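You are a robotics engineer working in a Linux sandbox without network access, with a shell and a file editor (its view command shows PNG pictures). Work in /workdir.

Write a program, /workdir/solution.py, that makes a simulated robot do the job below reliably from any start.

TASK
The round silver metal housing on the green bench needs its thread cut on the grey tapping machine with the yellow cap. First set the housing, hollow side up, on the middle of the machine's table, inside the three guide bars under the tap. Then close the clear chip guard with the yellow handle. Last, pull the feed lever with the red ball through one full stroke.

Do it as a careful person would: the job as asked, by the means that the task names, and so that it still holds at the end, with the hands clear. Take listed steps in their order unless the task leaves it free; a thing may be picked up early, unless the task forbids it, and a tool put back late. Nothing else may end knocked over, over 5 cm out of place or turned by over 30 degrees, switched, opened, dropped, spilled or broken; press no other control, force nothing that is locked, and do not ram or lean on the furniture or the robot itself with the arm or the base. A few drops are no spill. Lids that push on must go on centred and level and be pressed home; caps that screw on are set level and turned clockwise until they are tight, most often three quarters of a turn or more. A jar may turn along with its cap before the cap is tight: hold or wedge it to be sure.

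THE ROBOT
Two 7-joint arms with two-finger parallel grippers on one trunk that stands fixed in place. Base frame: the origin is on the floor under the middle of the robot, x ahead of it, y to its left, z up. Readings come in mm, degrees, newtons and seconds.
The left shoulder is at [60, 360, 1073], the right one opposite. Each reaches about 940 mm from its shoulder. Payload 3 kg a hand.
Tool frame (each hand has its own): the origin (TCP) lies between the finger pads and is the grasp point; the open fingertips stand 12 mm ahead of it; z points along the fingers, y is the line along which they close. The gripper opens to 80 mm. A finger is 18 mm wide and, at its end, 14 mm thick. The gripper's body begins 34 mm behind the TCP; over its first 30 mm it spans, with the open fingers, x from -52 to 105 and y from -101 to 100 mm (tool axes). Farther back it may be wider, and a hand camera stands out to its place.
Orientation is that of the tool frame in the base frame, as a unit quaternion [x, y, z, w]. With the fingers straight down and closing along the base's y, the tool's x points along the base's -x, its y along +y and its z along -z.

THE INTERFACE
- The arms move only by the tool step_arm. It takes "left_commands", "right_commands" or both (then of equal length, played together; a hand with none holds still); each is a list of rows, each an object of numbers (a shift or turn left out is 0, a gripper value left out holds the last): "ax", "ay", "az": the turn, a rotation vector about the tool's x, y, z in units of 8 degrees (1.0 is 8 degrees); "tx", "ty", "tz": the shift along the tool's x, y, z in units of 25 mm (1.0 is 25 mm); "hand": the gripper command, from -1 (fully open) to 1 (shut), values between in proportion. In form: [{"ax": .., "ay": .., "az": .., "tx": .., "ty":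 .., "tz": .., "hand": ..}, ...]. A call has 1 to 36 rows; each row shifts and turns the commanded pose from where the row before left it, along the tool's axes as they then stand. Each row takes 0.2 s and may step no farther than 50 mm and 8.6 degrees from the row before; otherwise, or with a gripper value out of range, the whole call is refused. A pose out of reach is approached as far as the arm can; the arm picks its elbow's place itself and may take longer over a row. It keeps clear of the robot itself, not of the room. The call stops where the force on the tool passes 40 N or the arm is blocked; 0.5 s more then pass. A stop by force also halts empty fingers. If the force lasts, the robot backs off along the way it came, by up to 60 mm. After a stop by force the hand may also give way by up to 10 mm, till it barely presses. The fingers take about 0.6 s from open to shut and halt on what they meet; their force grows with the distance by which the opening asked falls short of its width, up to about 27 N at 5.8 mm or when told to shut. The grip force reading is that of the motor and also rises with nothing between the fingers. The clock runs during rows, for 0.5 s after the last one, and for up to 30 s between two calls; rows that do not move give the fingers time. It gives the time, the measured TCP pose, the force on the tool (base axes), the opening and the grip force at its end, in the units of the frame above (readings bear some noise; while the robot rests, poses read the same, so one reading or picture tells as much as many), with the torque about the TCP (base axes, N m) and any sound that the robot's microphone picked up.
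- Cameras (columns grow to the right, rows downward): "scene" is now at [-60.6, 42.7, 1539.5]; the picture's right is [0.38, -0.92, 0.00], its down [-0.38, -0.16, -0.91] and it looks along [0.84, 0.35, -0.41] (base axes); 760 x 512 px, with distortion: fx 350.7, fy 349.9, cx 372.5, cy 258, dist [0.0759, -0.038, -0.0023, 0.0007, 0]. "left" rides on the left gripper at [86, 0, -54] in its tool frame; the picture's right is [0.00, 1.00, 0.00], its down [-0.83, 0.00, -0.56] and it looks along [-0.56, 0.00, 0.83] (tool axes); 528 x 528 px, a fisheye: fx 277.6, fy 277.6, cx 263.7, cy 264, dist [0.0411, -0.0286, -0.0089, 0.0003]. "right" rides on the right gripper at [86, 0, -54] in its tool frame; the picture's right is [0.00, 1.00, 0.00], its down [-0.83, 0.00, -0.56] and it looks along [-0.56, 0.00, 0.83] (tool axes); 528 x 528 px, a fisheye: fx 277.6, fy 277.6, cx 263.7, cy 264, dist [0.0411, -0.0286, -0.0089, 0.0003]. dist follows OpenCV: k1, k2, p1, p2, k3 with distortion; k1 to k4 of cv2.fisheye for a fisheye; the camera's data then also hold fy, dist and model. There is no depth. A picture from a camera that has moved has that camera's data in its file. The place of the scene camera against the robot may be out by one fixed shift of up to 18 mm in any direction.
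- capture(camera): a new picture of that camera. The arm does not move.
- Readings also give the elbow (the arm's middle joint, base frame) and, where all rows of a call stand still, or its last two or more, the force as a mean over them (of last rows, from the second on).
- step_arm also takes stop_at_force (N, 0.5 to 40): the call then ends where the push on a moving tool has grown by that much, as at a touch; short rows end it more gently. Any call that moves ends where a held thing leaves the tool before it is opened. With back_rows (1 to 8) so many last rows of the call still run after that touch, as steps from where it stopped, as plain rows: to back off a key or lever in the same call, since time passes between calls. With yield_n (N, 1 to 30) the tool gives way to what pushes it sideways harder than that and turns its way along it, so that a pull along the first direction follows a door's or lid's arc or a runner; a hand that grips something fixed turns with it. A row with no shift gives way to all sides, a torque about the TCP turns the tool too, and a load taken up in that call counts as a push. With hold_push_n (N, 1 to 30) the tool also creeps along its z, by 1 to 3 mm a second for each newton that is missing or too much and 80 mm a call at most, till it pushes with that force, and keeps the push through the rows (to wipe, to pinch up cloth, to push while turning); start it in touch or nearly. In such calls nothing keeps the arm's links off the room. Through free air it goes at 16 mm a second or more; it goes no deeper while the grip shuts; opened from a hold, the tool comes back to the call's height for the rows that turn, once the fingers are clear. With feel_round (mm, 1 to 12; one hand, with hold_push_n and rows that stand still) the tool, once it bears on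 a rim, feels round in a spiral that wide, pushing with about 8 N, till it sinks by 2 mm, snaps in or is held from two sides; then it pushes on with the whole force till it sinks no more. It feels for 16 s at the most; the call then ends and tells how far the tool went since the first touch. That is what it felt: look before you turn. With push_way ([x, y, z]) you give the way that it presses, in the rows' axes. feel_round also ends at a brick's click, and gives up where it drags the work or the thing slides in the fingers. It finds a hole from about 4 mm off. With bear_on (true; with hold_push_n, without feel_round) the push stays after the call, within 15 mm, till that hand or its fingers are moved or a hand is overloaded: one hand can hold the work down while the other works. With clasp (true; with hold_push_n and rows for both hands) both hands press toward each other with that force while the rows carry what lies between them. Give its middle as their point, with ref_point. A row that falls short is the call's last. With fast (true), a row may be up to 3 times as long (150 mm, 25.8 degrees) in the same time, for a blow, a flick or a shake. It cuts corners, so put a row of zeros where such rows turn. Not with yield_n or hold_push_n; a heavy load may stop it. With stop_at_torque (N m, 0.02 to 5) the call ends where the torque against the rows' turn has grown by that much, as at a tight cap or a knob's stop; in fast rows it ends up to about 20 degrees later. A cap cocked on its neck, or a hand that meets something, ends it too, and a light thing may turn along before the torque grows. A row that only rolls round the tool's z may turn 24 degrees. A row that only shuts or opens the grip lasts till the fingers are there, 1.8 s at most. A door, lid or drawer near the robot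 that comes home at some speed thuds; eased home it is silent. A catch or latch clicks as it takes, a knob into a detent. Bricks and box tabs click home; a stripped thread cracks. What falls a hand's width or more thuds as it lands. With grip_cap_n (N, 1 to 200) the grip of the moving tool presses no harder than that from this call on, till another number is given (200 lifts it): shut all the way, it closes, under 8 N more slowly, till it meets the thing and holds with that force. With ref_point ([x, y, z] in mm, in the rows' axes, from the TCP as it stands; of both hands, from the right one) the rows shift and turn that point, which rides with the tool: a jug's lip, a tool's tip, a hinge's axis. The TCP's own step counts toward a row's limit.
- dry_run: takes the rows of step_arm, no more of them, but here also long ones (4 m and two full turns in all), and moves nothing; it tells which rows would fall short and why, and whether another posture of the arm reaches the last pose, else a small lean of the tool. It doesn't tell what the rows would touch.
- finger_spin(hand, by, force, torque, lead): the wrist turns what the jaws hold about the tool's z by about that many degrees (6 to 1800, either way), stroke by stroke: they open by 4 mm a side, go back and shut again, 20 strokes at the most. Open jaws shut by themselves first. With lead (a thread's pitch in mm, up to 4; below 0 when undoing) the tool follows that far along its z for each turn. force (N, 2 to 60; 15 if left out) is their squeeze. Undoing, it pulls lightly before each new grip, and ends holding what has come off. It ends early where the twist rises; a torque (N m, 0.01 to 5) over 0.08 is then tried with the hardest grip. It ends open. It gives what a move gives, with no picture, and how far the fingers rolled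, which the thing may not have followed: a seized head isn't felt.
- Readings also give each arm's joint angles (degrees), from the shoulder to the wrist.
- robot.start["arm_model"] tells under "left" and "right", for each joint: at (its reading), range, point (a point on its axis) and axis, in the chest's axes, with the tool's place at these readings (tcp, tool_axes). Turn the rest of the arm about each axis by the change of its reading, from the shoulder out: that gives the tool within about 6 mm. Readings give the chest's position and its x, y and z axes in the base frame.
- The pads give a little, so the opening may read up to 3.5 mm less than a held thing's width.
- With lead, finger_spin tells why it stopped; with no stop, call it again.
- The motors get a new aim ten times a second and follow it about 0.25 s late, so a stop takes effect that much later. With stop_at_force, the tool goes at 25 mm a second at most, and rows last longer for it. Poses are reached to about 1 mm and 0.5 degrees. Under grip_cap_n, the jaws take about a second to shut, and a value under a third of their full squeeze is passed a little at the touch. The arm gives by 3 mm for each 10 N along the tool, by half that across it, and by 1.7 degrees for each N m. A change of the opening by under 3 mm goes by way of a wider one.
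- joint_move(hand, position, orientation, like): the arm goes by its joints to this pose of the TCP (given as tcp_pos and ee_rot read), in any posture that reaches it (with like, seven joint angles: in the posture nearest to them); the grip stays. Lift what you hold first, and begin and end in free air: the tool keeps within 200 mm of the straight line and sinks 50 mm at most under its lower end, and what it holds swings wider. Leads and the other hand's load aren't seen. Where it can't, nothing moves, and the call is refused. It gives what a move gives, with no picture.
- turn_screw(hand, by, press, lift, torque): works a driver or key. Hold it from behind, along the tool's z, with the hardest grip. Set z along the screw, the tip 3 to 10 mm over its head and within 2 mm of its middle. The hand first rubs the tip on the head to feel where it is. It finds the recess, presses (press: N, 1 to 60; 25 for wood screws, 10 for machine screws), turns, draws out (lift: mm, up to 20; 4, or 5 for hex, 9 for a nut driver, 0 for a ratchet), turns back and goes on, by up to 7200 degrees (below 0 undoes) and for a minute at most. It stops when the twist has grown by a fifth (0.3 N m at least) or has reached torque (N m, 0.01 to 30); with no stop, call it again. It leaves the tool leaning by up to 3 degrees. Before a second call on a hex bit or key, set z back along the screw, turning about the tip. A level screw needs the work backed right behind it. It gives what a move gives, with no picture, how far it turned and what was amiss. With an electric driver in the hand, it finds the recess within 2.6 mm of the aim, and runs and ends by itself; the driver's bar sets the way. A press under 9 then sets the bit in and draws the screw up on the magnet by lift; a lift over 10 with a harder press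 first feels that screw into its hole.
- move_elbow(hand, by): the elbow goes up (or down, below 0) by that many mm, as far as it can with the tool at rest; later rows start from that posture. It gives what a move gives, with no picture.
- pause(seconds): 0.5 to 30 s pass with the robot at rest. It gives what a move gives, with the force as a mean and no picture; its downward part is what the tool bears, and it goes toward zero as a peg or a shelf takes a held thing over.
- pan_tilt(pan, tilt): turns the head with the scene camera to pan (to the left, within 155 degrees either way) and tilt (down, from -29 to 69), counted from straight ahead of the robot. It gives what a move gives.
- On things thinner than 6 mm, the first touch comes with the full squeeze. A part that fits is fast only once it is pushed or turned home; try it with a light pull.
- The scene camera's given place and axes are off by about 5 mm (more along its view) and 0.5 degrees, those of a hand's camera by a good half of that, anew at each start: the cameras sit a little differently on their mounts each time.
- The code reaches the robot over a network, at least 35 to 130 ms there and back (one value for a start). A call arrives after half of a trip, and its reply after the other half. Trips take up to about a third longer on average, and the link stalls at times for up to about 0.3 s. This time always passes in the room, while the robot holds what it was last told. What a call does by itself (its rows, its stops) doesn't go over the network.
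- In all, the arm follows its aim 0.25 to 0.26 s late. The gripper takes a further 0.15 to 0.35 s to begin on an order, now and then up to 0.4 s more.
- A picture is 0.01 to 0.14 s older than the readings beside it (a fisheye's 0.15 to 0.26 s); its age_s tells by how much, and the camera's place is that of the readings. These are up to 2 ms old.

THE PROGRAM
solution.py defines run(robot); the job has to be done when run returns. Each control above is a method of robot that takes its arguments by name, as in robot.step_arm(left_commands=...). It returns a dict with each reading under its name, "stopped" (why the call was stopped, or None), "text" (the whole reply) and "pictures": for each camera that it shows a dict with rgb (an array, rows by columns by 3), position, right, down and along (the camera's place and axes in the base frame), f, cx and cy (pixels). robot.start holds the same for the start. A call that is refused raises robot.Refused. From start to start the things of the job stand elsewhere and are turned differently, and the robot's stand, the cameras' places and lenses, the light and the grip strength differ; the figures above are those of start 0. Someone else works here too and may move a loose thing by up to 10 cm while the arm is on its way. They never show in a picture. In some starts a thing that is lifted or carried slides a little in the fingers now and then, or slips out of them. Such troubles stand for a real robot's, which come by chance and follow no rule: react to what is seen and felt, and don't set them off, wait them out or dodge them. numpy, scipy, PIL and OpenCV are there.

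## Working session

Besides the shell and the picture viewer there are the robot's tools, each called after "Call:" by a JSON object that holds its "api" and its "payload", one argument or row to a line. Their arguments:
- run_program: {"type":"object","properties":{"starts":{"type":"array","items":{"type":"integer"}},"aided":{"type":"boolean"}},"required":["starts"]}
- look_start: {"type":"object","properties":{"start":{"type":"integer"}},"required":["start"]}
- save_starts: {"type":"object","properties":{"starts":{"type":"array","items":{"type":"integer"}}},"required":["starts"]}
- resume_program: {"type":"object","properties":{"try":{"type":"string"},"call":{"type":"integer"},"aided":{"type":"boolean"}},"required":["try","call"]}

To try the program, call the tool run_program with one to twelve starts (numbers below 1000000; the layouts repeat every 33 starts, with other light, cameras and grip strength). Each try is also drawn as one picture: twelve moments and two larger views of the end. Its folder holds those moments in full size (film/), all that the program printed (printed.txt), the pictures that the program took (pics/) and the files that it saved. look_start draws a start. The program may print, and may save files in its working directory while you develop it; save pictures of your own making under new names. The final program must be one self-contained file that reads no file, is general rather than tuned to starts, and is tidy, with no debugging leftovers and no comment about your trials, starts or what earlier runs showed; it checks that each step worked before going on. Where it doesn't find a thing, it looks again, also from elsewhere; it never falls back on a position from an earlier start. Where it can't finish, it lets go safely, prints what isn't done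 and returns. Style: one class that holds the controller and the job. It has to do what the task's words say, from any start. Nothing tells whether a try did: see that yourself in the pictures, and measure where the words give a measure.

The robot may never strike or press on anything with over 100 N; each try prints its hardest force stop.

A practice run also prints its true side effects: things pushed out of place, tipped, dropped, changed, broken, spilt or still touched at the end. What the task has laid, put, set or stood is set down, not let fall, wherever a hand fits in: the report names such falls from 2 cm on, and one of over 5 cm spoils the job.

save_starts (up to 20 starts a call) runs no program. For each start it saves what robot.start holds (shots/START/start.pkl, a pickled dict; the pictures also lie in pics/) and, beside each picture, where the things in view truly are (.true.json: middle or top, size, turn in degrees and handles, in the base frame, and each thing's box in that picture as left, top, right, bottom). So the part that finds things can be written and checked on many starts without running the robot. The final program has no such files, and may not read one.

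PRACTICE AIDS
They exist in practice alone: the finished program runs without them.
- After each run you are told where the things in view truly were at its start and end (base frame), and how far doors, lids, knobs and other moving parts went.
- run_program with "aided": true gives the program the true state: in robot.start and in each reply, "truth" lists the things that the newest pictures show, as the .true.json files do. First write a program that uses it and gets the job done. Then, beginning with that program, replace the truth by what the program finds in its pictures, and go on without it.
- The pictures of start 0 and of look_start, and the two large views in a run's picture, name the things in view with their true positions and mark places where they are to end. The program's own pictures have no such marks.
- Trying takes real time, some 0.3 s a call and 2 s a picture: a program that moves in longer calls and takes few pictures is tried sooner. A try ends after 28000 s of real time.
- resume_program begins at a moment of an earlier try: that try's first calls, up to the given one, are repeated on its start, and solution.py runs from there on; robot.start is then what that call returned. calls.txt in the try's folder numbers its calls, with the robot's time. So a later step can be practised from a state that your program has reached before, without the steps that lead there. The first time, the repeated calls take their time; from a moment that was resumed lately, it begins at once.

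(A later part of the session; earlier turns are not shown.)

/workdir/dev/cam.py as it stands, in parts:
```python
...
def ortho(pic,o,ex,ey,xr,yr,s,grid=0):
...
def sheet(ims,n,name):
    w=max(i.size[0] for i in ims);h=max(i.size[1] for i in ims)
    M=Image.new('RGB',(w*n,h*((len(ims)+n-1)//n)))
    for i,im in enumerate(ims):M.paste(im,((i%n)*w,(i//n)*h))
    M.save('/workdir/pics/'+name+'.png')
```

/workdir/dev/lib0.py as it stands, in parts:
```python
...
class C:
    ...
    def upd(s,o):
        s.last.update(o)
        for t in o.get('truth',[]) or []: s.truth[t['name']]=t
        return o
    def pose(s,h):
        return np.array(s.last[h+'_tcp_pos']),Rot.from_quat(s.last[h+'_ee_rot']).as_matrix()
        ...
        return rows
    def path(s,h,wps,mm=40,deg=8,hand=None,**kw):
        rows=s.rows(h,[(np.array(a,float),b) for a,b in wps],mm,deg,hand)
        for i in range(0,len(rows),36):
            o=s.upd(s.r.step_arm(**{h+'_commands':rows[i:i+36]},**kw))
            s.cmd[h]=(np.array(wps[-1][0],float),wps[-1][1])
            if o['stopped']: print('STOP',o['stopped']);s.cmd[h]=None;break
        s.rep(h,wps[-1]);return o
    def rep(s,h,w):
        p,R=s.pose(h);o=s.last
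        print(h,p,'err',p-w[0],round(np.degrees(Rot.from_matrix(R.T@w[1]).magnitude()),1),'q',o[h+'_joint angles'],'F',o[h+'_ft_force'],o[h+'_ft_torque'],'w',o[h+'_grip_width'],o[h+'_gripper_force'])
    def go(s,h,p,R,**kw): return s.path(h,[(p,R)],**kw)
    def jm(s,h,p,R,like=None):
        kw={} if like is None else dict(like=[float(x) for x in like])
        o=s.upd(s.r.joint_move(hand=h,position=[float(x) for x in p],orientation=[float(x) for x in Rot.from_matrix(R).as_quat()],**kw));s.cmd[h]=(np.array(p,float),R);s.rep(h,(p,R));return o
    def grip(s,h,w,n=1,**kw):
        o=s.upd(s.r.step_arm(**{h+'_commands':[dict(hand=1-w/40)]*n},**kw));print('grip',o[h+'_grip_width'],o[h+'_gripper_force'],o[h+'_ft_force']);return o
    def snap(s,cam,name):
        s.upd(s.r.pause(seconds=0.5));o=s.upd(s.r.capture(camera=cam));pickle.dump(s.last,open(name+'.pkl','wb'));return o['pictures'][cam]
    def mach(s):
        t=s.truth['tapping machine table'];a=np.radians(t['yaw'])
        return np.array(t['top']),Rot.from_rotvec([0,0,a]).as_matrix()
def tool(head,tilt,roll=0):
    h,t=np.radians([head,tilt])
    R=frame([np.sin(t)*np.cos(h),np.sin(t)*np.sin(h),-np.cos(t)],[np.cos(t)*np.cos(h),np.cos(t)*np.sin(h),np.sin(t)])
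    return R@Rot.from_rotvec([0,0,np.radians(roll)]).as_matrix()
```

```bash
cd /workdir; cut -c1-700 runs/004_start4/printed.txt | head -40; python3 - <<'E'
import sys;sys.path.insert(0,'dev')
from cam import *
d='runs/004_start4/'
L=lambda n,c='right':pickle.load(open(d+n+'.pkl','rb'))['pictures'][c]
I=lambda n,c='right':Image.fromarray(L(n,c)['rgb'])
ims=[I(n) for n in ('g0','g1','g2','g3','g4')]
ims+=[ortho(L('s1','scene'),[450,-100,1330],[0,1,0],[0,0,1],(-130,130),(-30,230),2,20)]
ims+=[ortho(L(n,'scene'),[640,-140,830],[1,0,0],[0,1,0],(-400,200),(-300,300),.88) for n in ('t35','t55','t65')]
sheet(ims,3,'a')
E
```

```text
right [ 449.8  -99.9 1330.2] err [-0.2  0.1  0.2] 0.2 q [131.4, -46.1, -55.5, 90.6, -40.5, 113.6, -202.6] F [-0.4, -0.6, 0.0] [-0.02, 0.0, 0.05] w 80.2 0.0
right [ 450.  -100.3 1299.9] err [ 0.  -0.3 -0.1] 0.3 q [-8.3, -30.2, 16.9, 127.8, 69.5, 81.5, 84.9] F [-0.6, 0.0, -0.7] [0.02, 0.0, 0.0] w 80.2 0.1
right [ 639.9 -139.8  999.6] err [-0.1  0.2 -0.4] 0.2 q [19.3, 8.9, -1.1, 132.5, -23.1, 4.2, -154.0] F [0.3, -0.1, 1.5] [-0.01, -0.06, 0.0] w 80.2 0.0
grip 0.3 17.8 [0.3, -0.2, 0.0]
right [ 638.1 -139.   840.1] err [-1.9  1.   0.1] 0.3 q [39.5, 33.3, -23.5, 129.7, -26.2, -17.8, -143.6] F [-0.7, 0.4, 0.4] [0.02, -0.03, -0.01] w 0.3 17.9
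STOP stopped in row 7 (right hand): the force on the tool changed by as much as was asked; the commanded pose now lies on the row's line, as far along as the tool got
right [ 639.7 -140.2  814.9] err [-0.3 -0.2  9.9] 0.2 q [40.0, 37.6, -24.0, 128.1, -25.3, -20.4, -143.1] F [0.6, -0.4, 0.1] [0.0, -0.02, 0.02] w 0.3 18.1
 0.123, 0.299, -0.04]
right_ft_force: [0.6, -0.4, 0.1]
right_ft_torque: [0.0, -0.02, 0.02]
right_grip_width: 0.3
right_gripper_force: 18.1
right_joint angles: [40.0, 37.6, -24.0, 128.1, -25.3, -20.4, -143.1]
right_elbow: [274.5, -219.4, 1274.8]
right joints allow a turn about the tool's z of: [360.0, -110.0]
chest position: [0.2, 0.0, 1073.0]
chest axes: [[1.0, 0.0, 0.0], [0.0, 1.0, 0.0], [0.0, 0.0, 1.0]]
head pan, tilt: [-10.1, 33.7]
stopped in row 7 (right hand): the force on the tool changed by as much as was asked; the commanded pose now lies on the row's line, as far along as the tool got
right [ 637.8 -139.2  998.8] err [-2.2  0.8 -1.2] 0.5 q [16.3, 8.7, 1.8, 132.7, -24.2, 4.2, -153.6] F [0.3, 0.1, 0.5] [0.03, 0.01, 0.05] w 0.3 17.5
right [ 640.  -139.3 1000.2] err [0.  0.7 0.2] 0.2 q [62.5, 19.5, -43.8, 139.5, -6.8, -28.6, -159.8] F [0.7, 0.1, 0.6] [0.0, 0.03, 0.04] w 0.3 17.5
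grip 0.3 18.0 [0.0, -0.3, 0.0]
right [ 641.4 -140.9  963.9] err [  1.4  -0.9 103.9] 0.3 q [49.0, 22.8, -28.3, 138.7, 0.3, -33.2, -167.0] F [-0.5, 0.1, 0.4] [0.01, 0.01, -0.02] w 0.3 17.6
right [ 641.5 -139.6  960. ] err [  1.5   0.4 155. ] 0.9 q [49.2, 23.2, -28.3, 138.4, 0.4, -32.5, -167.0] F [-0.1, 0.4, 0.2] [0.01, 0.02, -0.02] w 0.3 17.7

right [ 644.4 -143.3 1152. ] err [  4.4  -3.3 152. ] 0.9 q [128.6, 10.6, -103.4, 132.1, 39.5, -3.5, -205.2] F [-0.5, 0.5, 0.5] [-0.02, 0.02, 0.01] w 0.3 17.6
right [ 640.1 -140.2  999.3] err [ 0.1 -0.2 -0.7] 0.4 q [-59.7, 46.1, 81.6, 130.9, -146.7, 38.6, -69.2] F [1.0, -0.2, -0.6] [-0.05, 0.0, -0.02] w 0.3 17.2
grip 0.3 17.8 [0.1, -0.9, -0.1]
right [ 640.8 -141.2  876.7] err [ 0.8 -1.2  1.7] 0.1 q [-45.5, 51.2, 63.4, 128.6, -164.3, 44.6, -55.2] F [0.2, -1.0, -0.7] [0.07, -0.01, 0.08] w 0.3 18.2
right [ 640.6 -139.6  877.6] err [ 0.6  0.4 72.6] 0.2 q [-45.5, 51.0, 63.5, 128.6, -163.9, 44.3, -55.4] F [-0.2, 1.2, 0.4] [-0.02, 0.0, -0.03] w 0.3 17.8

right [ 640.3 -138.9 1070.1] err [ 0.3  1.1 70.1] 0.3 q [-65.0, 27.4, 86.5, 127.0, -137.1, 24.3, -63.5] F [0.7, 1.2, -0.2] [-0.03, 0.0, -0.04] w 0.3 17.5
right [ 628.4 -341.6  950.9] err [ 0.3  0.  -0.1] 0.3 q [-56.1, 13.4, 56.1, 141.1, -1.7, 3.5, -200.9] F [0.5, -0.7, 0.5] [0.06, 0.03, 0.0] w 0.3 17.5
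grip 23.9 0.0 [0.5, 0.1, -0.1]
{'stopped': None, 'text': 'right hand would fall short: row 5 (row 5: the arm is stretched; short by 56.0 mm and 0.0 degrees; no clear posture reaches the last pose from here)', 'right hand would fall short': 'row 5 (row 5: the arm is stretched; short by 56.0 mm and 0.0 degrees; no clear posture reaches the last pose from here)', 'truth': [{'name': 'bare bearing housing', 'centre': [611.0, -292.0, 820.0], 'size': [114.0, 114.0, 40.0], 'yaw': 48.0, 'tilt': 0, 'foot_top_z': [800.0, 840.0]}, {'name': 'tapping machine table', 'top': [875.0, -50.0, 835.0], 'size': [126.0, 126.0], 'yaw': -180.0}, {'name': 'tapping machine chip guard', 'centre': [754.0, -50.0, 1071.0], 'handles': [[727.0, -50.0, 10
right [ 629.3 -339.   861.9] err [1.2 2.6 0.9] 0.2 q [-29.5, 24.5, 25.7, 139.0, -19.2, -8.6, -187.7] F [-0.2, 0.5, -0.1] [-0.07, 0.01, -0.02] w 23.9 0.1
STOP stopped in row 6 (right hand): the force on the tool changed by as much as was asked; the commanded pose now lies on the row's line, as far along as the tool got
right [ 628.6 -341.   835.2] err [0.5 0.6 4.2] 0.3 q [-24.7, 28.1, 20.5, 138.0, -19.3, -11.9, -188.0] F [-0.4, 0.5, 1.8] [0.01, 0.02, 0.02] w 23.9 0.7
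grip 3.6 23.1 [-1.2, 0.7, 1.4]
[-1.1, -0.3, 2.6] [0.03, 0.09, 0.04]
```

View /workdir/pics/a.png

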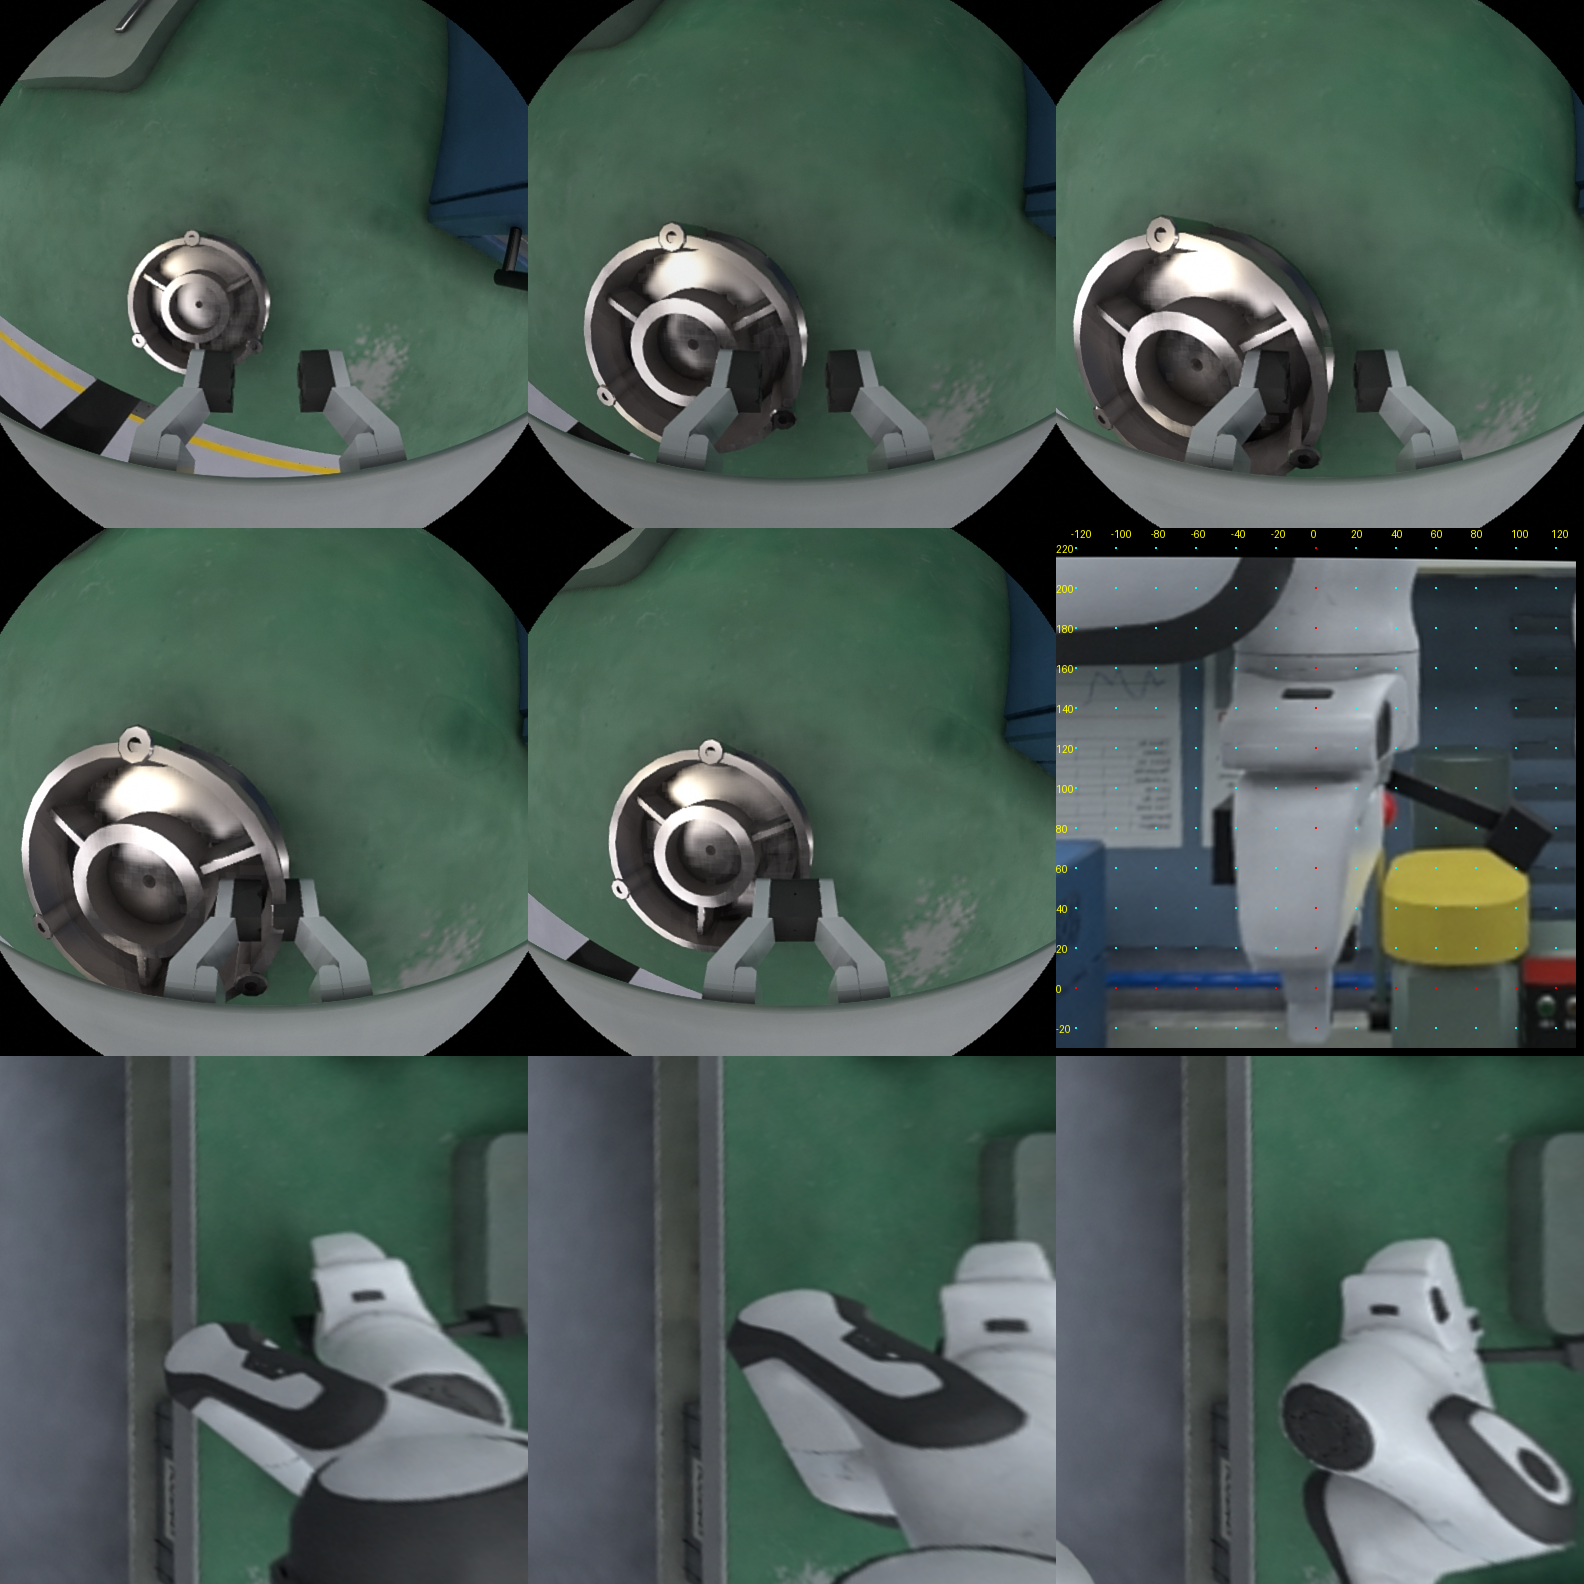

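```bash
cd /workdir; python3 - <<'E'
s=open('dev/lib0.py').read()
s=s.replace("""        s.rep(h,wps[-1]);return o
""","""        if np.linalg.norm(s.pose(h)[0]-wps[-1][0])>8: s.cmd[h]=None
        if not quiet: s.rep(h,wps[-1])
        return o
""").replace("def path(s,h,wps,mm=40,deg=8,hand=None,**kw)","def path(s,h,wps,mm=40,deg=8,hand=None,quiet=False,**kw)").replace("print('STOP',o['stopped'])","print('STOP',o['stopped'][:70])")
s=s.replace("""    def mach(s):""","""    def H(s):
        t=s.truth['bare bearing housing'];return t['centre'],t['yaw'],t['tilt']
    def feel(s,h,tag='',sec=1):
        o=s.upd(s.r.pause(seconds=sec));print(tag,o[h+'_tcp_pos'],'F',o[h+'_ft_force'],o[h+'_ft_torque'],'w',o[h+'_grip_width'],o[h+'_gripper_force'],s.H())
    def mach(s):""")
open('dev/lib0.py','w').write(s)
E
cat dev/lib0.py > solution.py; cat >> solution.py <<'E'
def run(robot):
    c=C(robot);h='right'
    def trial(name,daz,rad,tilt,z,w,first=False):
        c.snap(h,name+'0');H,yaw,_=c.H();H=np.array(H);az=yaw+241+daz
        R=tool(az+90,tilt);G=H+rad*np.array([np.cos(np.radians(az)),np.sin(np.radians(az)),0]);G[2]=z
        print('==',name)
        if first: c.jm(h,G+[0,0,120],R,like=[-20,20,20,130,0,20,-165])
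        c.go(h,G+[0,0,40],R,hand=1-w/40,quiet=True);c.grip(h,w,2)
        c.go(h,G,R,mm=5,stop_at_force=4);G[2]=c.pose(h)[0][2]+0.5
        c.grip(h,0);c.snap(h,name+'1');c.feel(h,'shut')
        for dz in (6,14,25,40):
            c.go(h,G+[0,0,dz],R,mm=4,quiet=True);c.snap(h,name+'_%d'%dz);c.feel(h,dz)
        c.feel(h,'later',4)
        c.go(h,G+[0,0,0],R,mm=4,quiet=True);c.grip(h,w,2);c.go(h,G+[0,0,100],R,quiet=True)
    trial('a',0,54,0,823,16,True)
    trial('b',0,54,25,825,16)
    trial('c',0,0,0,822,62)
    trial('d',0,0,25,824,62)
E
```

```text
(no output)
```

Call:
{"api": "run_program", "payload": {
  "starts": [4],
  "aided": true
}}

```text
start 4: the program ran to its end; ended at 146 s after 117 calls; force stops 0; side effects: none; picture: runs/005_start4/film.png
truly, at the start (base frame, mm): bare bearing housing middle [611.0, -292.0, 820.0], turned 48.0 degrees; tapping machine table top [875.0, -50.0, 835.0], turned -180.0 degrees; tapping machine chip guard middle [756.0, -50.0, 1083.0], turned to 100.0 degrees (shut 0.0, open 100.0); tapping machine feed lever middle [876.0, -120.0, 1227.0], turned to -0.0 degrees (shut 0.0, open 100.0)
truly, at the end (base frame, mm): bare bearing housing middle [620.0, -301.0, 820.0], turned 43.0 degrees; tapping machine table top [875.0, -50.0, 835.0], turned -180.0 degrees; tapping machine chip guard middle [756.0, -50.0, 1083.0], turned to 100.0 degrees (shut 0.0, open 100.0); tapping machine feed lever middle [876.0, -120.0, 1227.0], turned to -0.0 degrees (shut 0.0, open 100.0); blow-off cabinet power switch middle [752.0, -555.0, 1138.0], turned to 0.0 degrees (shut 0.0, open 90.0); tapping machine tap middle [875.0, -50.0, 983.0], turned to 0.0 degrees (shut 0.0, open 360.0); blow-off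 cabinet door middle [753.0, -647.0, 951.0], turned to 0.0 degrees (shut 0.0, open 105.0); tapping machine quill middle [875.0, -50.0, 1075.0], slid to -0.0 (shut 0.0, open 85.0)
truly, parts that move: tapping machine chip guard turns from 0 (shut) to 100 (open) degrees: 100 at the start, 100 to 100 on the way, 100 at the end; tapping machine feed lever turns from 0 (shut) to 100 (open) degrees: -0 at the start, -0 to -0 on the way, -0 at the end; blow-off cabinet power switch turns from 0 (shut) to 90 (open) degrees: 0 at the start, 0 to 0 on the way, 0 at the end; blow-off cabinet door turns from 0 (shut) to 105 (open) degrees: 0 at the start, 0 to 0 on the way, 0 at the end; tapping machine tap turns from 0 (shut) to 360 (open) degrees: 0 at the start, 0 to 0 on the way, 0 at the end; tapping machine quill slides from 0 (shut) to 85 (open) mm: -0 at the start, -0 to -0 on the way, -0 at the end
.8 ([620.0, -301.0, 820.0], 43.0, 0)
14 [631.5, -349.0, 869.2] F [-0.1, 1.0, -0.3] [0.0, 0.0, 0.04] w 0.1 18.0 ([620.0, -301.0, 820.0], 43.0, 0)
25 [631.6, -349.1, 879.2] F [-0.9, -0.2, 0.5] [0.01, -0.01, 0.0] w 0.1 17.9 ([620.0, -301.0, 820.0], 43.0, 0)
40 [632.3, -348.2, 894.6] F [0.7, 0.7, 0.0] [0.02, -0.02, 0.03] w 0.1 17.8 ([620.0, -301.0, 820.0], 43.0, 0)
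later [632.3, -348.2, 894.6] F [-0.3, -0.8, 0.5] [0.0, -0.01, 0.01] w 0.1 17.5 ([620.0, -301.0, 820.0], 43.0, 0)
grip 16.2 0.1 [0.1, -0.2, 0.1]
== c
grip 62.0 0.1 [-0.5, -0.6, -1.0]
STOP stopped in row 4 (right hand): the force on the tool changed by as muc
right [ 620.8 -302.2  852.1] err [ 0.8 -1.2 30.1] 0.5 q [-23.9, 25.7, 29.3, 123.5, -21.6, 36.0, -172.9] F [-1.2, 0.7, 0.4] [-0.04, 0.01, -0.04] w 62.1 0.7
grip 0.0 18.1 [-0.5, 0.3, 0.7]
shut [620.9, -301.0, 851.8] F [-1.2, 0.6, -0.1] [-0.01, 0.01, 0.01] w 0.0 17.6 ([620.0, -301.0, 820.0], 43.0, 0)
6 [620.0, -301.6, 858.2] F [-0.2, 0.4, -0.4] [-0.01, -0.01, -0.01] w 0.0 18.3 ([620.0, -301.0, 820.0], 43.0, 0)
14 [617.9, -301.3, 866.0] F [-0.2, 0.0, 0.0] [-0.01, 0.0, -0.02] w 0.0 18.4 ([620.0, -301.0, 820.0], 43.0, 0)
25 [618.9, -301.5, 877.2] F [-0.4, 0.2, 0.7] [0.02, 0.0, 0.02] w 0.0 18.1 ([620.0, -301.0, 820.0], 43.0, 0)
40 [618.3, -301.4, 892.8] F [0.2, 0.6, -1.6] [-0.03, -0.01, 0.03] w 0.0 18.3 ([620.0, -301.0, 820.0], 43.0, 0)
later [618.3, -301.4, 892.8] F [0.4, -0.6, 0.0] [0.02, -0.02, 0.02] w 0.0 17.6 ([620.0, -301.0, 820.0], 43.0, 0)
grip 61.9 0.2 [-0.4, 0.1, 0.1]
== d
grip 61.9 0.1 [0.7, 0.3, -0.6]
STOP stopped in row 4 (right hand): the force on the tool changed by as muc
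right [ 619.1 -302.   854. ] err [-0.9 -1.  30. ] 0.3 q [-13.5, 22.2, 12.9, 137.6, -32.1, -3.7, -164.2] F [0.0, -0.1, 0.1] [-0.04, 0.01, 0.0] w 61.7 0.1
grip 0.0 17.3 [-0.4, 0.2, 1.0]
shut [619.2, -302.0, 853.9] F [-0.1, 0.1, -1.0] [-0.01, -0.01, -0.03] w 0.0 17.5 ([621.0, -301.0, 820.0], 43.0, 0)
6 [620.2, -301.0, 859.4] F [-0.6, -0.5, 0.6] [0.02, 0.01, -0.01] w 0.0 17.2 ([621.0, -301.0, 820.0], 43.0, 0)
14 [620.3, -300.5, 867.2] F [0.2, 0.5, -0.3] [0.04, 0.03, -0.02] w 0.0 17.3 ([621.0, -301.0, 820.0], 43.0, 0)
25 [619.6, -300.4, 878.7] F [-0.2, -0.6, -0.7] [-0.03, -0.01, 0.05] w 0.0 17.7 ([621.0, -301.0, 820.0], 43.0, 0)
40 [618.8, -299.4, 892.5] F [-0.7, 0.3, 0.6] [0.0, 0.03, 0.01] w 0.0 17.2 ([621.0, -301.0, 820.0], 43.0, 0)
later [618.8, -299.4, 892.5] F [0.1, -0.2, -0.3] [0.01, 0.01, 0.0] w 0.0 17.5 ([621.0, -301.0, 820.0], 43.0, 0)
grip 62.1 0.1 [0.2, 0.1, 0.5]
```

```bash
cd /workdir; cut -c1-200 runs/005_start4/printed.txt | head -22; python3 - <<'E'
import sys;sys.path.insert(0,'dev')
from cam import *
d='runs/005_start4/'
L=lambda n,c='right':pickle.load(open(d+n+'.pkl','rb'))['pictures'][c]
I=lambda n,c='right':Image.fromarray(L(n,c)['rgb']).crop((40,180,440,500))
ims=[I(n) for n in ('a1','a_6','a_14','a_40','b1','c1','d1')]
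sheet(ims,4,'a')
E
```

```text
== a
right [ 628.8 -342.8  943. ] err [0.2 0.3 0. ] 0.2 q [-24.0, 14.4, 26.4, 121.8, -9.1, 45.7, -191.0] F [0.6, 0.2, 0.2] [-0.04, 0.01, 0.0] w 80.2 0.1
grip 16.4 0.1 [-0.7, -0.2, 0.4]
STOP stopped in row 7 (right hand): the force on the tool changed by as muc
right [ 628.4 -342.9  837.3] err [-0.2  0.2 14.3] 0.2 q [-20.9, 26.7, 22.0, 122.7, -17.6, 33.6, -185.2] F [-1.1, -0.7, 0.5] [-0.02, 0.02, 0.0] w 16.4 0.1
grip 3.6 23.0 [0.2, 0.8, -0.4]
shut [628.6, -343.3, 837.3] F [-0.4, -0.3, -1.0] [0.01, -0.14, 0.05] w 3.6 22.8 ([619.0, -297.0, 820.0], 41.0, 0)
6 [628.8, -342.9, 841.8] F [0.3, 0.3, -3.3] [-0.13, -0.01, 0.02] w 3.6 23.0 ([619.0, -296.0, 824.0], 41.0, 1)
14 [629.0, -343.2, 850.5] F [0.5, -0.6, -3.2] [-0.17, -0.01, -0.01] w 3.6 22.9 ([619.0, -296.0, 833.0], 41.0, 1)
25 [629.0, -343.1, 861.0] F [-0.5, -0.2, -3.3] [-0.16, 0.0, 0.03] w 3.6 22.9 ([619.0, -297.0, 843.0], 41.0, 1)
40 [628.3, -343.8, 876.9] F [-0.1, 0.8, -3.4] [-0.15, -0.06, 0.01] w 3.6 22.7 ([618.0, -297.0, 859.0], 41.0, 1)
later [628.3, -343.8, 876.9] F [-0.1, -0.3, -3.2] [-0.19, -0.03, 0.01] w 3.6 23.0 ([618.0, -297.0, 859.0], 41.0, 1)
grip 15.4 0.1 [0.0, 0.0, 0.8]
== b
grip 15.4 0.1 [-0.5, 0.4, 0.0]
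STOP stopped in row 4 (right hand): the force on the tool changed by as muc
right [ 632.  -348.2  854.6] err [-0.1  0.4 29.6] 0.2 q [-20.6, 23.2, 17.8, 137.1, -15.8, -3.4, -182.9] F [-0.4, -0.1, 0.0] [0.0, -0.01, 0.01] w 15.4 0.2
grip 0.1 18.7 [-1.3, -0.2, 0.4]
shut [632.0, -348.2, 855.0] F [0.2, -0.3, 0.8] [-0.01, -0.02, -0.03] w 0.1 18.1 ([620.0, -301.0, 820.0], 43.0, 0)
6 [631.9, -348.1, 861.9] F [-0.4, 1.1, 0.0] [0.01, 0.0, -0.02] w 0.1 17.8 ([620.0, -301.0, 820.0], 43.0, 0)
14 [631.5, -349.0, 869.2] F [-0.1, 1.0, -0.3] [0.0, 0.0, 0.04] w 0.1 18.0 ([620.0, -301.0, 820.0], 43.0, 0)
25 [631.6, -349.1, 879.2] F [-0.9, -0.2, 0.5] [0.01, -0.01, 0.0] w 0.1 17.9 ([620.0, -301.0, 820.0], 43.0, 0)
```

View /workdir/pics/a.png

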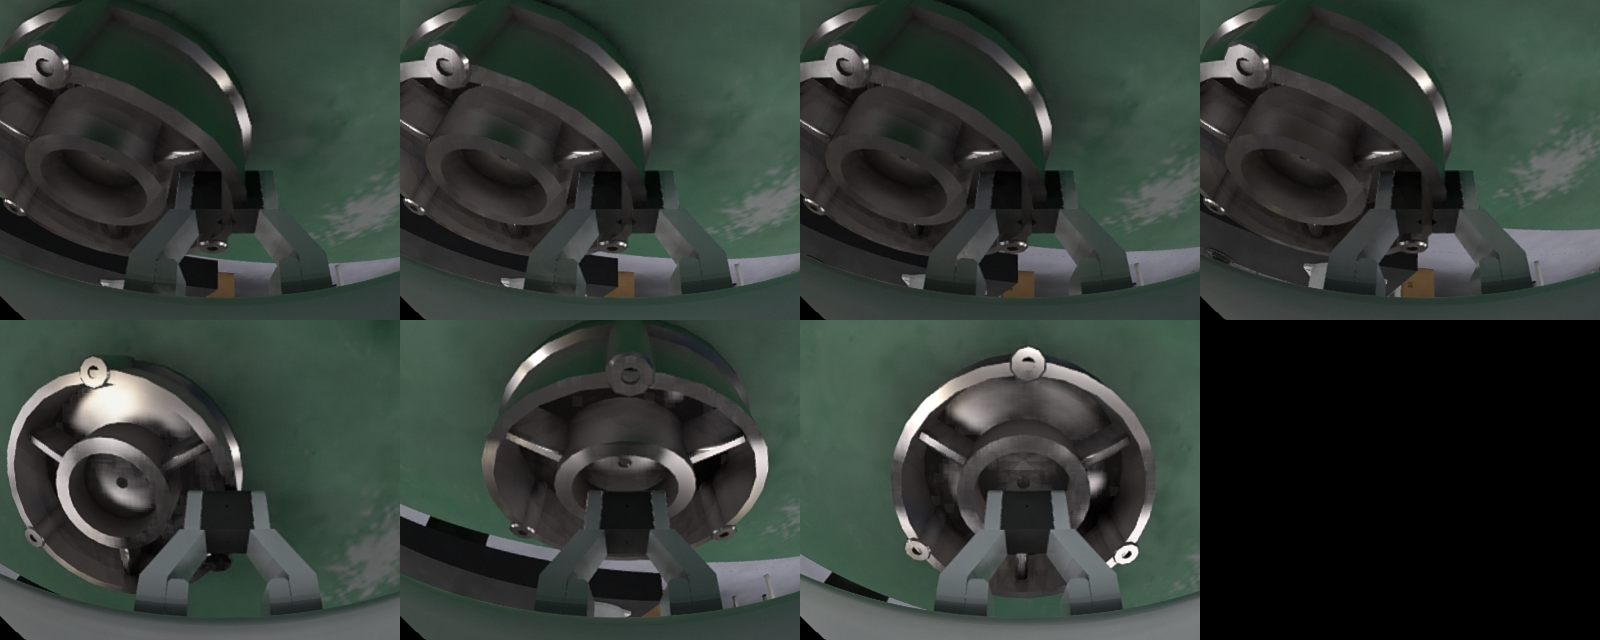

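```bash
cd /workdir; cat dev/lib0.py > solution.py; cat >> solution.py <<'E'
def run(robot):
    c=C(robot);h='right'
    def trial(name,daz,rad,tilt,z,w,first=False):
        c.snap(h,name+'0');H,yaw,_=c.H();H=np.array(H);az=yaw+248+daz
        n=np.array([np.cos(np.radians(az)),np.sin(np.radians(az)),0]);t=np.array([-n[1],n[0],0])
        R=tool(az+90,tilt);G=H+rad*n;G[2]=z
        if first: c.jm(h,G+[0,0,120],R,like=[-20,20,20,130,0,20,-165])
        c.go(h,G+[0,0,40],R,hand=1-w/40,quiet=True);robot.pause(seconds=1)
        r=c.go(h,G,R,mm=5,stop_at_force=4,quiet=True);G[2]=c.pose(h)[0][2]+1
        def st(tag):
            c.snap(h,name+tag);H1,y1,t1=c.H();d=np.array(H1)-c.pose(h)[0]
            return '%s r %.1f t %.1f dz %.1f yaw %d tilt %d w %.1f Fz %.1f |'%(tag,-d@n,d@t,d[2],(az-y1)%360,t1,c.last[h+'_grip_width'],c.last[h+'_ft_force'][2])
        a=st('down');c.cmd[h]=None
        c.go(h,G,R,quiet=True)
        c.upd(robot.step_arm(right_commands=[dict(hand=1)]));b=st('shut')
        c.go(h,G+[0,0,30],R,mm=5,quiet=True);d=st('up')
        print(name,'daz',daz,'tilt',tilt,'z %.1f'%(G[2]-1),a,b,d)
        c.go(h,G+[0,0,0],R,mm=4,quiet=True);c.upd(robot.step_arm(right_commands=[dict(hand=1-w/40)]*3));c.go(h,G+[0,0,80],R,quiet=True)
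    trial('a',0,48,0,818,20,True)
    trial('b',0,48,20,818,20)
    trial('c',0,48,30,818,20)
    trial('d',0,48,37,818,20)
    trial('e',15,48,20,818,20)
    trial('f',30,48,20,818,20)
    trial('g',45,48,20,818,20)
    trial('h',-15,48,20,818,20)
    trial('i',-30,48,20,818,20)
    trial('j',-45,48,20,818,20)
E
```

```text
(no output)
```

Call:
{"api": "run_program", "payload": {
  "starts": [4],
  "aided": true
}}

```text
start 4: the program ran to its end; ended at 187 s after 171 calls; force stops 0; side effects: none; picture: runs/006_start4/film.png
truly, at the start (base frame, mm): bare bearing housing middle [611.0, -292.0, 820.0], turned 48.0 degrees; tapping machine table top [875.0, -50.0, 835.0], turned -180.0 degrees; tapping machine chip guard middle [756.0, -50.0, 1083.0], turned to 100.0 degrees (shut 0.0, open 100.0); tapping machine feed lever middle [876.0, -120.0, 1227.0], turned to -0.0 degrees (shut 0.0, open 100.0)
truly, at the end (base frame, mm): bare bearing housing middle [674.0, -268.0, 820.0], turned 36.0 degrees; tapping machine table top [875.0, -50.0, 835.0], turned -180.0 degrees; tapping machine chip guard middle [756.0, -50.0, 1083.0], turned to 100.0 degrees (shut 0.0, open 100.0); tapping machine feed lever middle [876.0, -120.0, 1227.0], turned to -0.0 degrees (shut 0.0, open 100.0); blow-off cabinet power switch middle [752.0, -555.0, 1138.0], turned to 0.0 degrees (shut 0.0, open 90.0); tapping machine tap middle [875.0, -50.0, 983.0], turned to 0.0 degrees (shut 0.0, open 360.0); blow-off cabinet door middle [753.0, -647.0, 951.0], turned to 0.0 degrees (shut 0.0, open 105.0); tapping machine quill middle [875.0, -50.0, 1075.0], slid to -0.0 (shut 0.0, open 85.0)
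truly, parts that move: tapping machine chip guard turns from 0 (shut) to 100 (open) degrees: 100 at the start, 100 to 100 on the way, 100 at the end; tapping machine feed lever turns from 0 (shut) to 100 (open) degrees: -0 at the start, -0 to -0 on the way, -0 at the end; blow-off cabinet power switch turns from 0 (shut) to 90 (open) degrees: 0 at the start, 0 to 0 on the way, 0 at the end; blow-off cabinet door turns from 0 (shut) to 105 (open) degrees: 0 at the start, 0 to 0 on the way, 0 at the end; tapping machine tap turns from 0 (shut) to 360 (open) degrees: 0 at the start, 0 to 0 on the way, 0 at the end; tapping machine quill slides from 0 (shut) to 85 (open) mm: -0 at the start, -0 to -0 on the way, -0 at the end
 tilt 0 w 3.5 Fz -0.7 | up r 47.4 t -0.2 dz -15.9 yaw 248 tilt 1 w 3.5 Fz -2.8 |
STOP stopped in row 7 (right hand): the force on the tool changed by as muc
c daz 0 tilt 30 z 835.2 down r 48.4 t 1.2 dz -15.2 yaw 248 tilt 0 w 19.7 Fz -0.7 | shut r 47.5 t -0.1 dz -17.0 yaw 248 tilt 0 w 3.9 Fz 0.8 | up r 47.7 t -0.1 dz -17.4 yaw 248 tilt 1 w 3.9 Fz -2.3 |
STOP stopped in row 7 (right hand): the force on the tool changed by as muc
d daz 0 tilt 37 z 835.3 down r 48.3 t -2.0 dz -15.3 yaw 248 tilt 0 w 19.7 Fz 0.9 | shut r 47.5 t 0.9 dz -16.5 yaw 248 tilt 0 w 3.6 Fz 1.3 | up r 44.2 t 2.3 dz -47.1 yaw 248 tilt 0 w 0.1 Fz 0.2 |
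STOP stopped in row 1 (right hand): the held thing left the tool; the comma
STOP stopped in row 7 (right hand): the force on the tool changed by as muc
e daz 15 tilt 20 z 834.6 down r 48.9 t 0.4 dz -14.6 yaw 263 tilt 0 w 20.0 Fz 0.1 | shut r 48.9 t -1.8 dz -16.0 yaw 262 tilt 0 w 8.1 Fz 1.0 | up r 49.1 t -1.7 dz -17.7 yaw 262 tilt 1 w 8.1 Fz -4.8 |
STOP stopped in row 7 (right hand): the force on the tool changed by as muc
f daz 30 tilt 20 z 834.6 down r 47.4 t -0.8 dz -14.6 yaw 278 tilt 0 w 19.8 Fz 0.3 | shut r 47.3 t 7.8 dz -15.7 yaw 290 tilt 0 w 4.5 Fz 1.2 | up r 46.9 t 7.9 dz -46.0 yaw 290 tilt 0 w 0.0 Fz 0.0 |
STOP stopped in row 1 (right hand): the held thing left the tool; the comma
STOP stopped in row 7 (right hand): the force on the tool changed by as muc
g daz 45 tilt 20 z 834.6 down r 48.2 t 0.8 dz -14.6 yaw 293 tilt 0 w 20.1 Fz 0.3 | shut r 47.6 t -0.6 dz -15.8 yaw 293 tilt 0 w 3.7 Fz -0.3 | up r 44.8 t -0.1 dz -37.5 yaw 293 tilt 8 w 3.3 Fz -2.5 |
STOP stopped in row 7 (right hand): the force on the tool changed by as muc
h daz -15 tilt 20 z 834.7 down r 48.9 t -2.1 dz -14.8 yaw 233 tilt 0 w 20.5 Fz 0.1 | shut r 48.6 t 6.2 dz -14.9 yaw 240 tilt 0 w 6.4 Fz 1.6 | up r 48.4 t 6.0 dz -16.3 yaw 240 tilt 2 w 6.1 Fz -3.3 |
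STOP stopped in row 7 (right hand): the force on the tool changed by as muc
i daz -30 tilt 20 z 834.6 down r 47.4 t -0.5 dz -14.6 yaw 218 tilt 0 w 19.8 Fz 0.6 | shut r 49.0 t -0.5 dz -16.0 yaw 218 tilt 0 w 7.9 Fz 1.9 | up r 49.2 t -1.6 dz -16.6 yaw 217 tilt 1 w 7.9 Fz -1.9 |
STOP stopped in row 4 (right hand): the force on the tool changed by as muc
STOP stopped in row 6 (right hand): the held thing left the tool; the comma
j daz -45 tilt 20 z 848.4 down r 48.6 t 0.2 dz -28.4 yaw 203 tilt 0 w 20.0 Fz 0.1 | shut r 52.4 t 0.9 dz -28.9 yaw 203 tilt 0 w 11.8 Fz -0.1 | up r 43.6 t 5.2 dz -58.0 yaw 197 tilt 0 w 0.2 Fz -0.1 |
```

```bash
cd /workdir; head -4 runs/006_start4/printed.txt; cat dev/lib0.py > solution.py; cat >> solution.py <<'E'
def run(robot):
    import sys;sys.stdout=open('log.txt','w')
    c=C(robot);h='right'
    def trial(name,daz,rad,tilt,z,w,first=False):
        c.upd(robot.capture(camera=h));H,yaw,_=c.H();H=np.array(H);az=yaw+23
        az+=45*round((285-az)/45)+daz
        n=np.array([np.cos(np.radians(az)),np.sin(np.radians(az)),0]);t=np.array([-n[1],n[0],0])
        R=tool(az+90,tilt);G=H+rad*n;G[2]=z
        if first: c.jm(h,G+[0,0,120],R,like=[-20,20,20,130,0,20,-165])
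        c.go(h,G+[0,0,40],R,hand=1-w/40,quiet=True);robot.pause(seconds=1)
        r=c.go(h,G,R,mm=5,stop_at_force=4,quiet=True);G[2]=c.pose(h)[0][2]+1
        def st(tag):
            c.upd(robot.pause(seconds=.5));H1,y1,t1=c.H();d=np.array(H1)-c.pose(h)[0]
            return '%s r %.1f t %.1f dz %.1f yaw %d tilt %d w %.1f G %.1f Fz %.1f |'%(tag,-d@n,d@t,d[2],(az-y1)%360,t1,c.last[h+'_grip_width'],c.last[h+'_gripper_force'],c.last[h+'_ft_force'][2])
        c.cmd[h]=None
        c.go(h,G,R,quiet=True)
        c.upd(robot.step_arm(right_commands=[dict(hand=1)]));b=st('shut')
        c.go(h,G+[0,0,25],R,mm=5,quiet=True);d=st('up')
        robot.pause(seconds=4);e=st('late')
        print('#',name,'daz',daz,'tilt',tilt,'z %.1f'%(G[2]-1),b,d,e,flush=True)
        c.go(h,G+[0,0,0],R,mm=4,quiet=True);c.upd(robot.step_arm(right_commands=[dict(hand=1-w/40)]*3));c.go(h,G+[0,0,80],R,quiet=True)
    trial('a',0,47.5,20,825,20,True)
    for i in range(2):trial('b',0,47.5,20,825,20)
    for i in range(3):trial('c',0,47.5,30,825,20)
    for i in range(2):trial('d',0,47.5,0,825,20)
    for i in range(2):trial('e',22.5,48.5,25,825,20)
E
```

```text
right [ 632.3 -335.4  937.7] err [ 0.3 -0.3 -0.3] 0.3 q [-35.8, 18.0, 39.5, 120.8, -15.9, 46.4, -192.4] F [0.6, -0.2, 0.1] [-0.01, 0.01, 0.0] w 80.2 0.1
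STOP stopped in row 7 (right hand): the force on the tool changed by as muc
a daz 0 tilt 0 z 834.2 down r 45.9 t 57.1 dz -14.3 yaw 248 tilt 0 w 20.4 Fz -0.4 | shut r 47.5 t 56.6 dz -15.8 yaw 248 tilt 0 w 0.1 Fz -0.5 | up r 48.6 t 56.3 dz -45.3 yaw 248 tilt 0 w 0.1 Fz 0.6 |
STOP stopped in row 7 (right hand): the force on the tool changed by as muc
```

Call:
{"api": "run_program", "payload": {
  "starts": [4,16,37],
  "aided": true
}}

```text
start 4: the program ran to its end; ended at 219 s after 141 calls; force stops 0; side effects: none; picture: runs/007_start4/film.png
truly, at the start (base frame, mm): bare bearing housing middle [611.0, -292.0, 820.0], turned 48.0 degrees; tapping machine table top [875.0, -50.0, 835.0], turned -180.0 degrees; tapping machine chip guard middle [756.0, -50.0, 1083.0], turned to 100.0 degrees (shut 0.0, open 100.0); tapping machine feed lever middle [876.0, -120.0, 1227.0], turned to -0.0 degrees (shut 0.0, open 100.0)
truly, at the end (base frame, mm): bare bearing housing middle [637.0, -209.0, 820.0], turned 48.0 degrees; tapping machine table top [875.0, -50.0, 835.0], turned -180.0 degrees; tapping machine chip guard middle [756.0, -50.0, 1083.0], turned to 100.0 degrees (shut 0.0, open 100.0); tapping machine feed lever middle [876.0, -120.0, 1227.0], turned to -0.0 degrees (shut 0.0, open 100.0); tapping machine tap middle [875.0, -50.0, 983.0], turned to 0.0 degrees (shut 0.0, open 360.0); tapping machine quill middle [875.0, -50.0, 1075.0], slid to -0.0 (shut 0.0, open 85.0); blow-off cabinet power switch middle [752.0, -555.0, 1138.0], turned to 0.0 degrees (shut 0.0, open 90.0); blow-off cabinet door middle [753.0, -647.0, 951.0], turned to 0.0 degrees (shut 0.0, open 105.0); tapping machine power switch middle [832.0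, 113.0, 1107.0], turned to 90.0 degrees (shut 0.0, open 90.0)
truly, parts that move: tapping machine chip guard turns from 0 (shut) to 100 (open) degrees: 100 at the start, 100 to 100 on the way, 100 at the end; tapping machine feed lever turns from 0 (shut) to 100 (open) degrees: -0 at the start, -0 to -0 on the way, -0 at the end; blow-off cabinet power switch turns from 0 (shut) to 90 (open) degrees: 0 at the start, 0 to 0 on the way, 0 at the end; blow-off cabinet door turns from 0 (shut) to 105 (open) degrees: 0 at the start, 0 to 0 on the way, 0 at the end; tapping machine tap turns from 0 (shut) to 360 (open) degrees: 0 at the start, 0 to 0 on the way, 0 at the end; tapping machine quill slides from 0 (shut) to 85 (open) mm: -0 at the start, -0 to -0 on the way, -0 at the end; tapping machine power switch turns from 0 (shut) to 90 (open) degrees: 90 at the start, 90 to 90 on the way, 90 at the end

start 16: the program ran to its end; ended at 215 s after 141 calls; force stops 1, the hardest at 40 N; side effects: none; picture: runs/007_start16/film.png
truly, at the start (base frame, mm): bare bearing housing middle [687.0, -309.0, 820.0], turned 177.0 degrees; tapping machine table top [925.0, -100.0, 835.0], turned -180.0 degrees; tapping machine chip guard middle [806.0, -100.0, 1083.0], turned to 100.0 degrees (shut 0.0, open 100.0); tapping machine feed lever middle [926.0, -170.0, 1227.0], turned to -0.0 degrees (shut 0.0, open 100.0)
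truly, at the end (base frame, mm): bare bearing housing middle [711.0, -228.0, 820.0], turned 178.0 degrees; tapping machine table top [925.0, -100.0, 835.0], turned -180.0 degrees; tapping machine chip guard middle [806.0, -100.0, 1083.0], turned to 100.0 degrees (shut 0.0, open 100.0); tapping machine feed lever middle [926.0, -170.0, 1227.0], turned to -0.0 degrees (shut 0.0, open 100.0); tapping machine tap middle [925.0, -100.0, 983.0], turned to 0.0 degrees (shut 0.0, open 360.0); tapping machine quill middle [925.0, -100.0, 1075.0], slid to -0.0 (shut 0.0, open 85.0); tapping machine power switch middle [882.0, 63.0, 1107.0], turned to 90.0 degrees (shut 0.0, open 90.0); blow-off cabinet power switch middle [802.0, -605.0, 1138.0], turned to 0.0 degrees (shut 0.0, open 90.0); blow-off cabinet door middle [803.0, -697.0, 951.0], turned to 0.0 degrees (shut 0.0, open 105.0)
truly, parts that move: tapping machine chip guard turns from 0 (shut) to 100 (open) degrees: 100 at the start, 100 to 100 on the way, 100 at the end; tapping machine feed lever turns from 0 (shut) to 100 (open) degrees: -0 at the start, -0 to -0 on the way, -0 at the end; blow-off cabinet power switch turns from 0 (shut) to 90 (open) degrees: 0 at the start, 0 to 0 on the way, 0 at the end; tapping machine tap turns from 0 (shut) to 360 (open) degrees: 0 at the start, 0 to 0 on the way, 0 at the end; blow-off cabinet door turns from 0 (shut) to 105 (open) degrees: 0 at the start, 0 to 0 on the way, 0 at the end; tapping machine quill slides from 0 (shut) to 85 (open) mm: -0 at the start, -0 to -0 on the way, -0 at the end; tapping machine power switch turns from 0 (shut) to 90 (open) degrees: 90 at the start, 90 to 90 on the way, 90 at the end

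start 37: the program ran to its end; ended at 210 s after 141 calls; force stops 1, the hardest at 40 N; side effects: none; picture: runs/007_start37/film.png
truly, at the start (base frame, mm): bare bearing housing middle [611.0, -292.0, 820.0], turned 48.0 degrees; tapping machine table top [875.0, -50.0, 835.0], turned 180.0 degrees; tapping machine chip guard middle [756.0, -50.0, 1083.0], turned to 100.0 degrees (shut 0.0, open 100.0); tapping machine feed lever middle [876.0, -120.0, 1227.0], turned to -0.0 degrees (shut 0.0, open 100.0)
truly, at the end (base frame, mm): bare bearing housing middle [616.0, -292.0, 820.0], turned 46.0 degrees; tapping machine table top [875.0, -50.0, 835.0], turned 180.0 degrees; tapping machine chip guard middle [756.0, -50.0, 1083.0], turned to 100.0 degrees (shut 0.0, open 100.0); tapping machine feed lever middle [876.0, -120.0, 1227.0], turned to -0.0 degrees (shut 0.0, open 100.0); blow-off cabinet power switch middle [752.0, -555.0, 1138.0], turned to 0.0 degrees (shut 0.0, open 90.0); blow-off cabinet door middle [753.0, -647.0, 951.0], turned to 0.0 degrees (shut 0.0, open 105.0); tapping machine tap middle [875.0, -50.0, 983.0], turned to 0.0 degrees (shut 0.0, open 360.0); tapping machine quill middle [875.0, -50.0, 1075.0], slid to -0.0 (shut 0.0, open 85.0)
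truly, parts that move: tapping machine chip guard turns from 0 (shut) to 100 (open) degrees: 100 at the start, 100 to 100 on the way, 100 at the end; tapping machine feed lever turns from 0 (shut) to 100 (open) degrees: -0 at the start, -0 to -0 on the way, -0 at the end; blow-off cabinet power switch turns from 0 (shut) to 90 (open) degrees: 0 at the start, 0 to 0 on the way, 0 at the end; blow-off cabinet door turns from 0 (shut) to 105 (open) degrees: 0 at the start, 0 to 0 on the way, 0 at the end; tapping machine tap turns from 0 (shut) to 360 (open) degrees: 0 at the start, 0 to 0 on the way, 0 at the end; tapping machine quill slides from 0 (shut) to 85 (open) mm: -0 at the start, -0 to -0 on the way, -0 at the end
```

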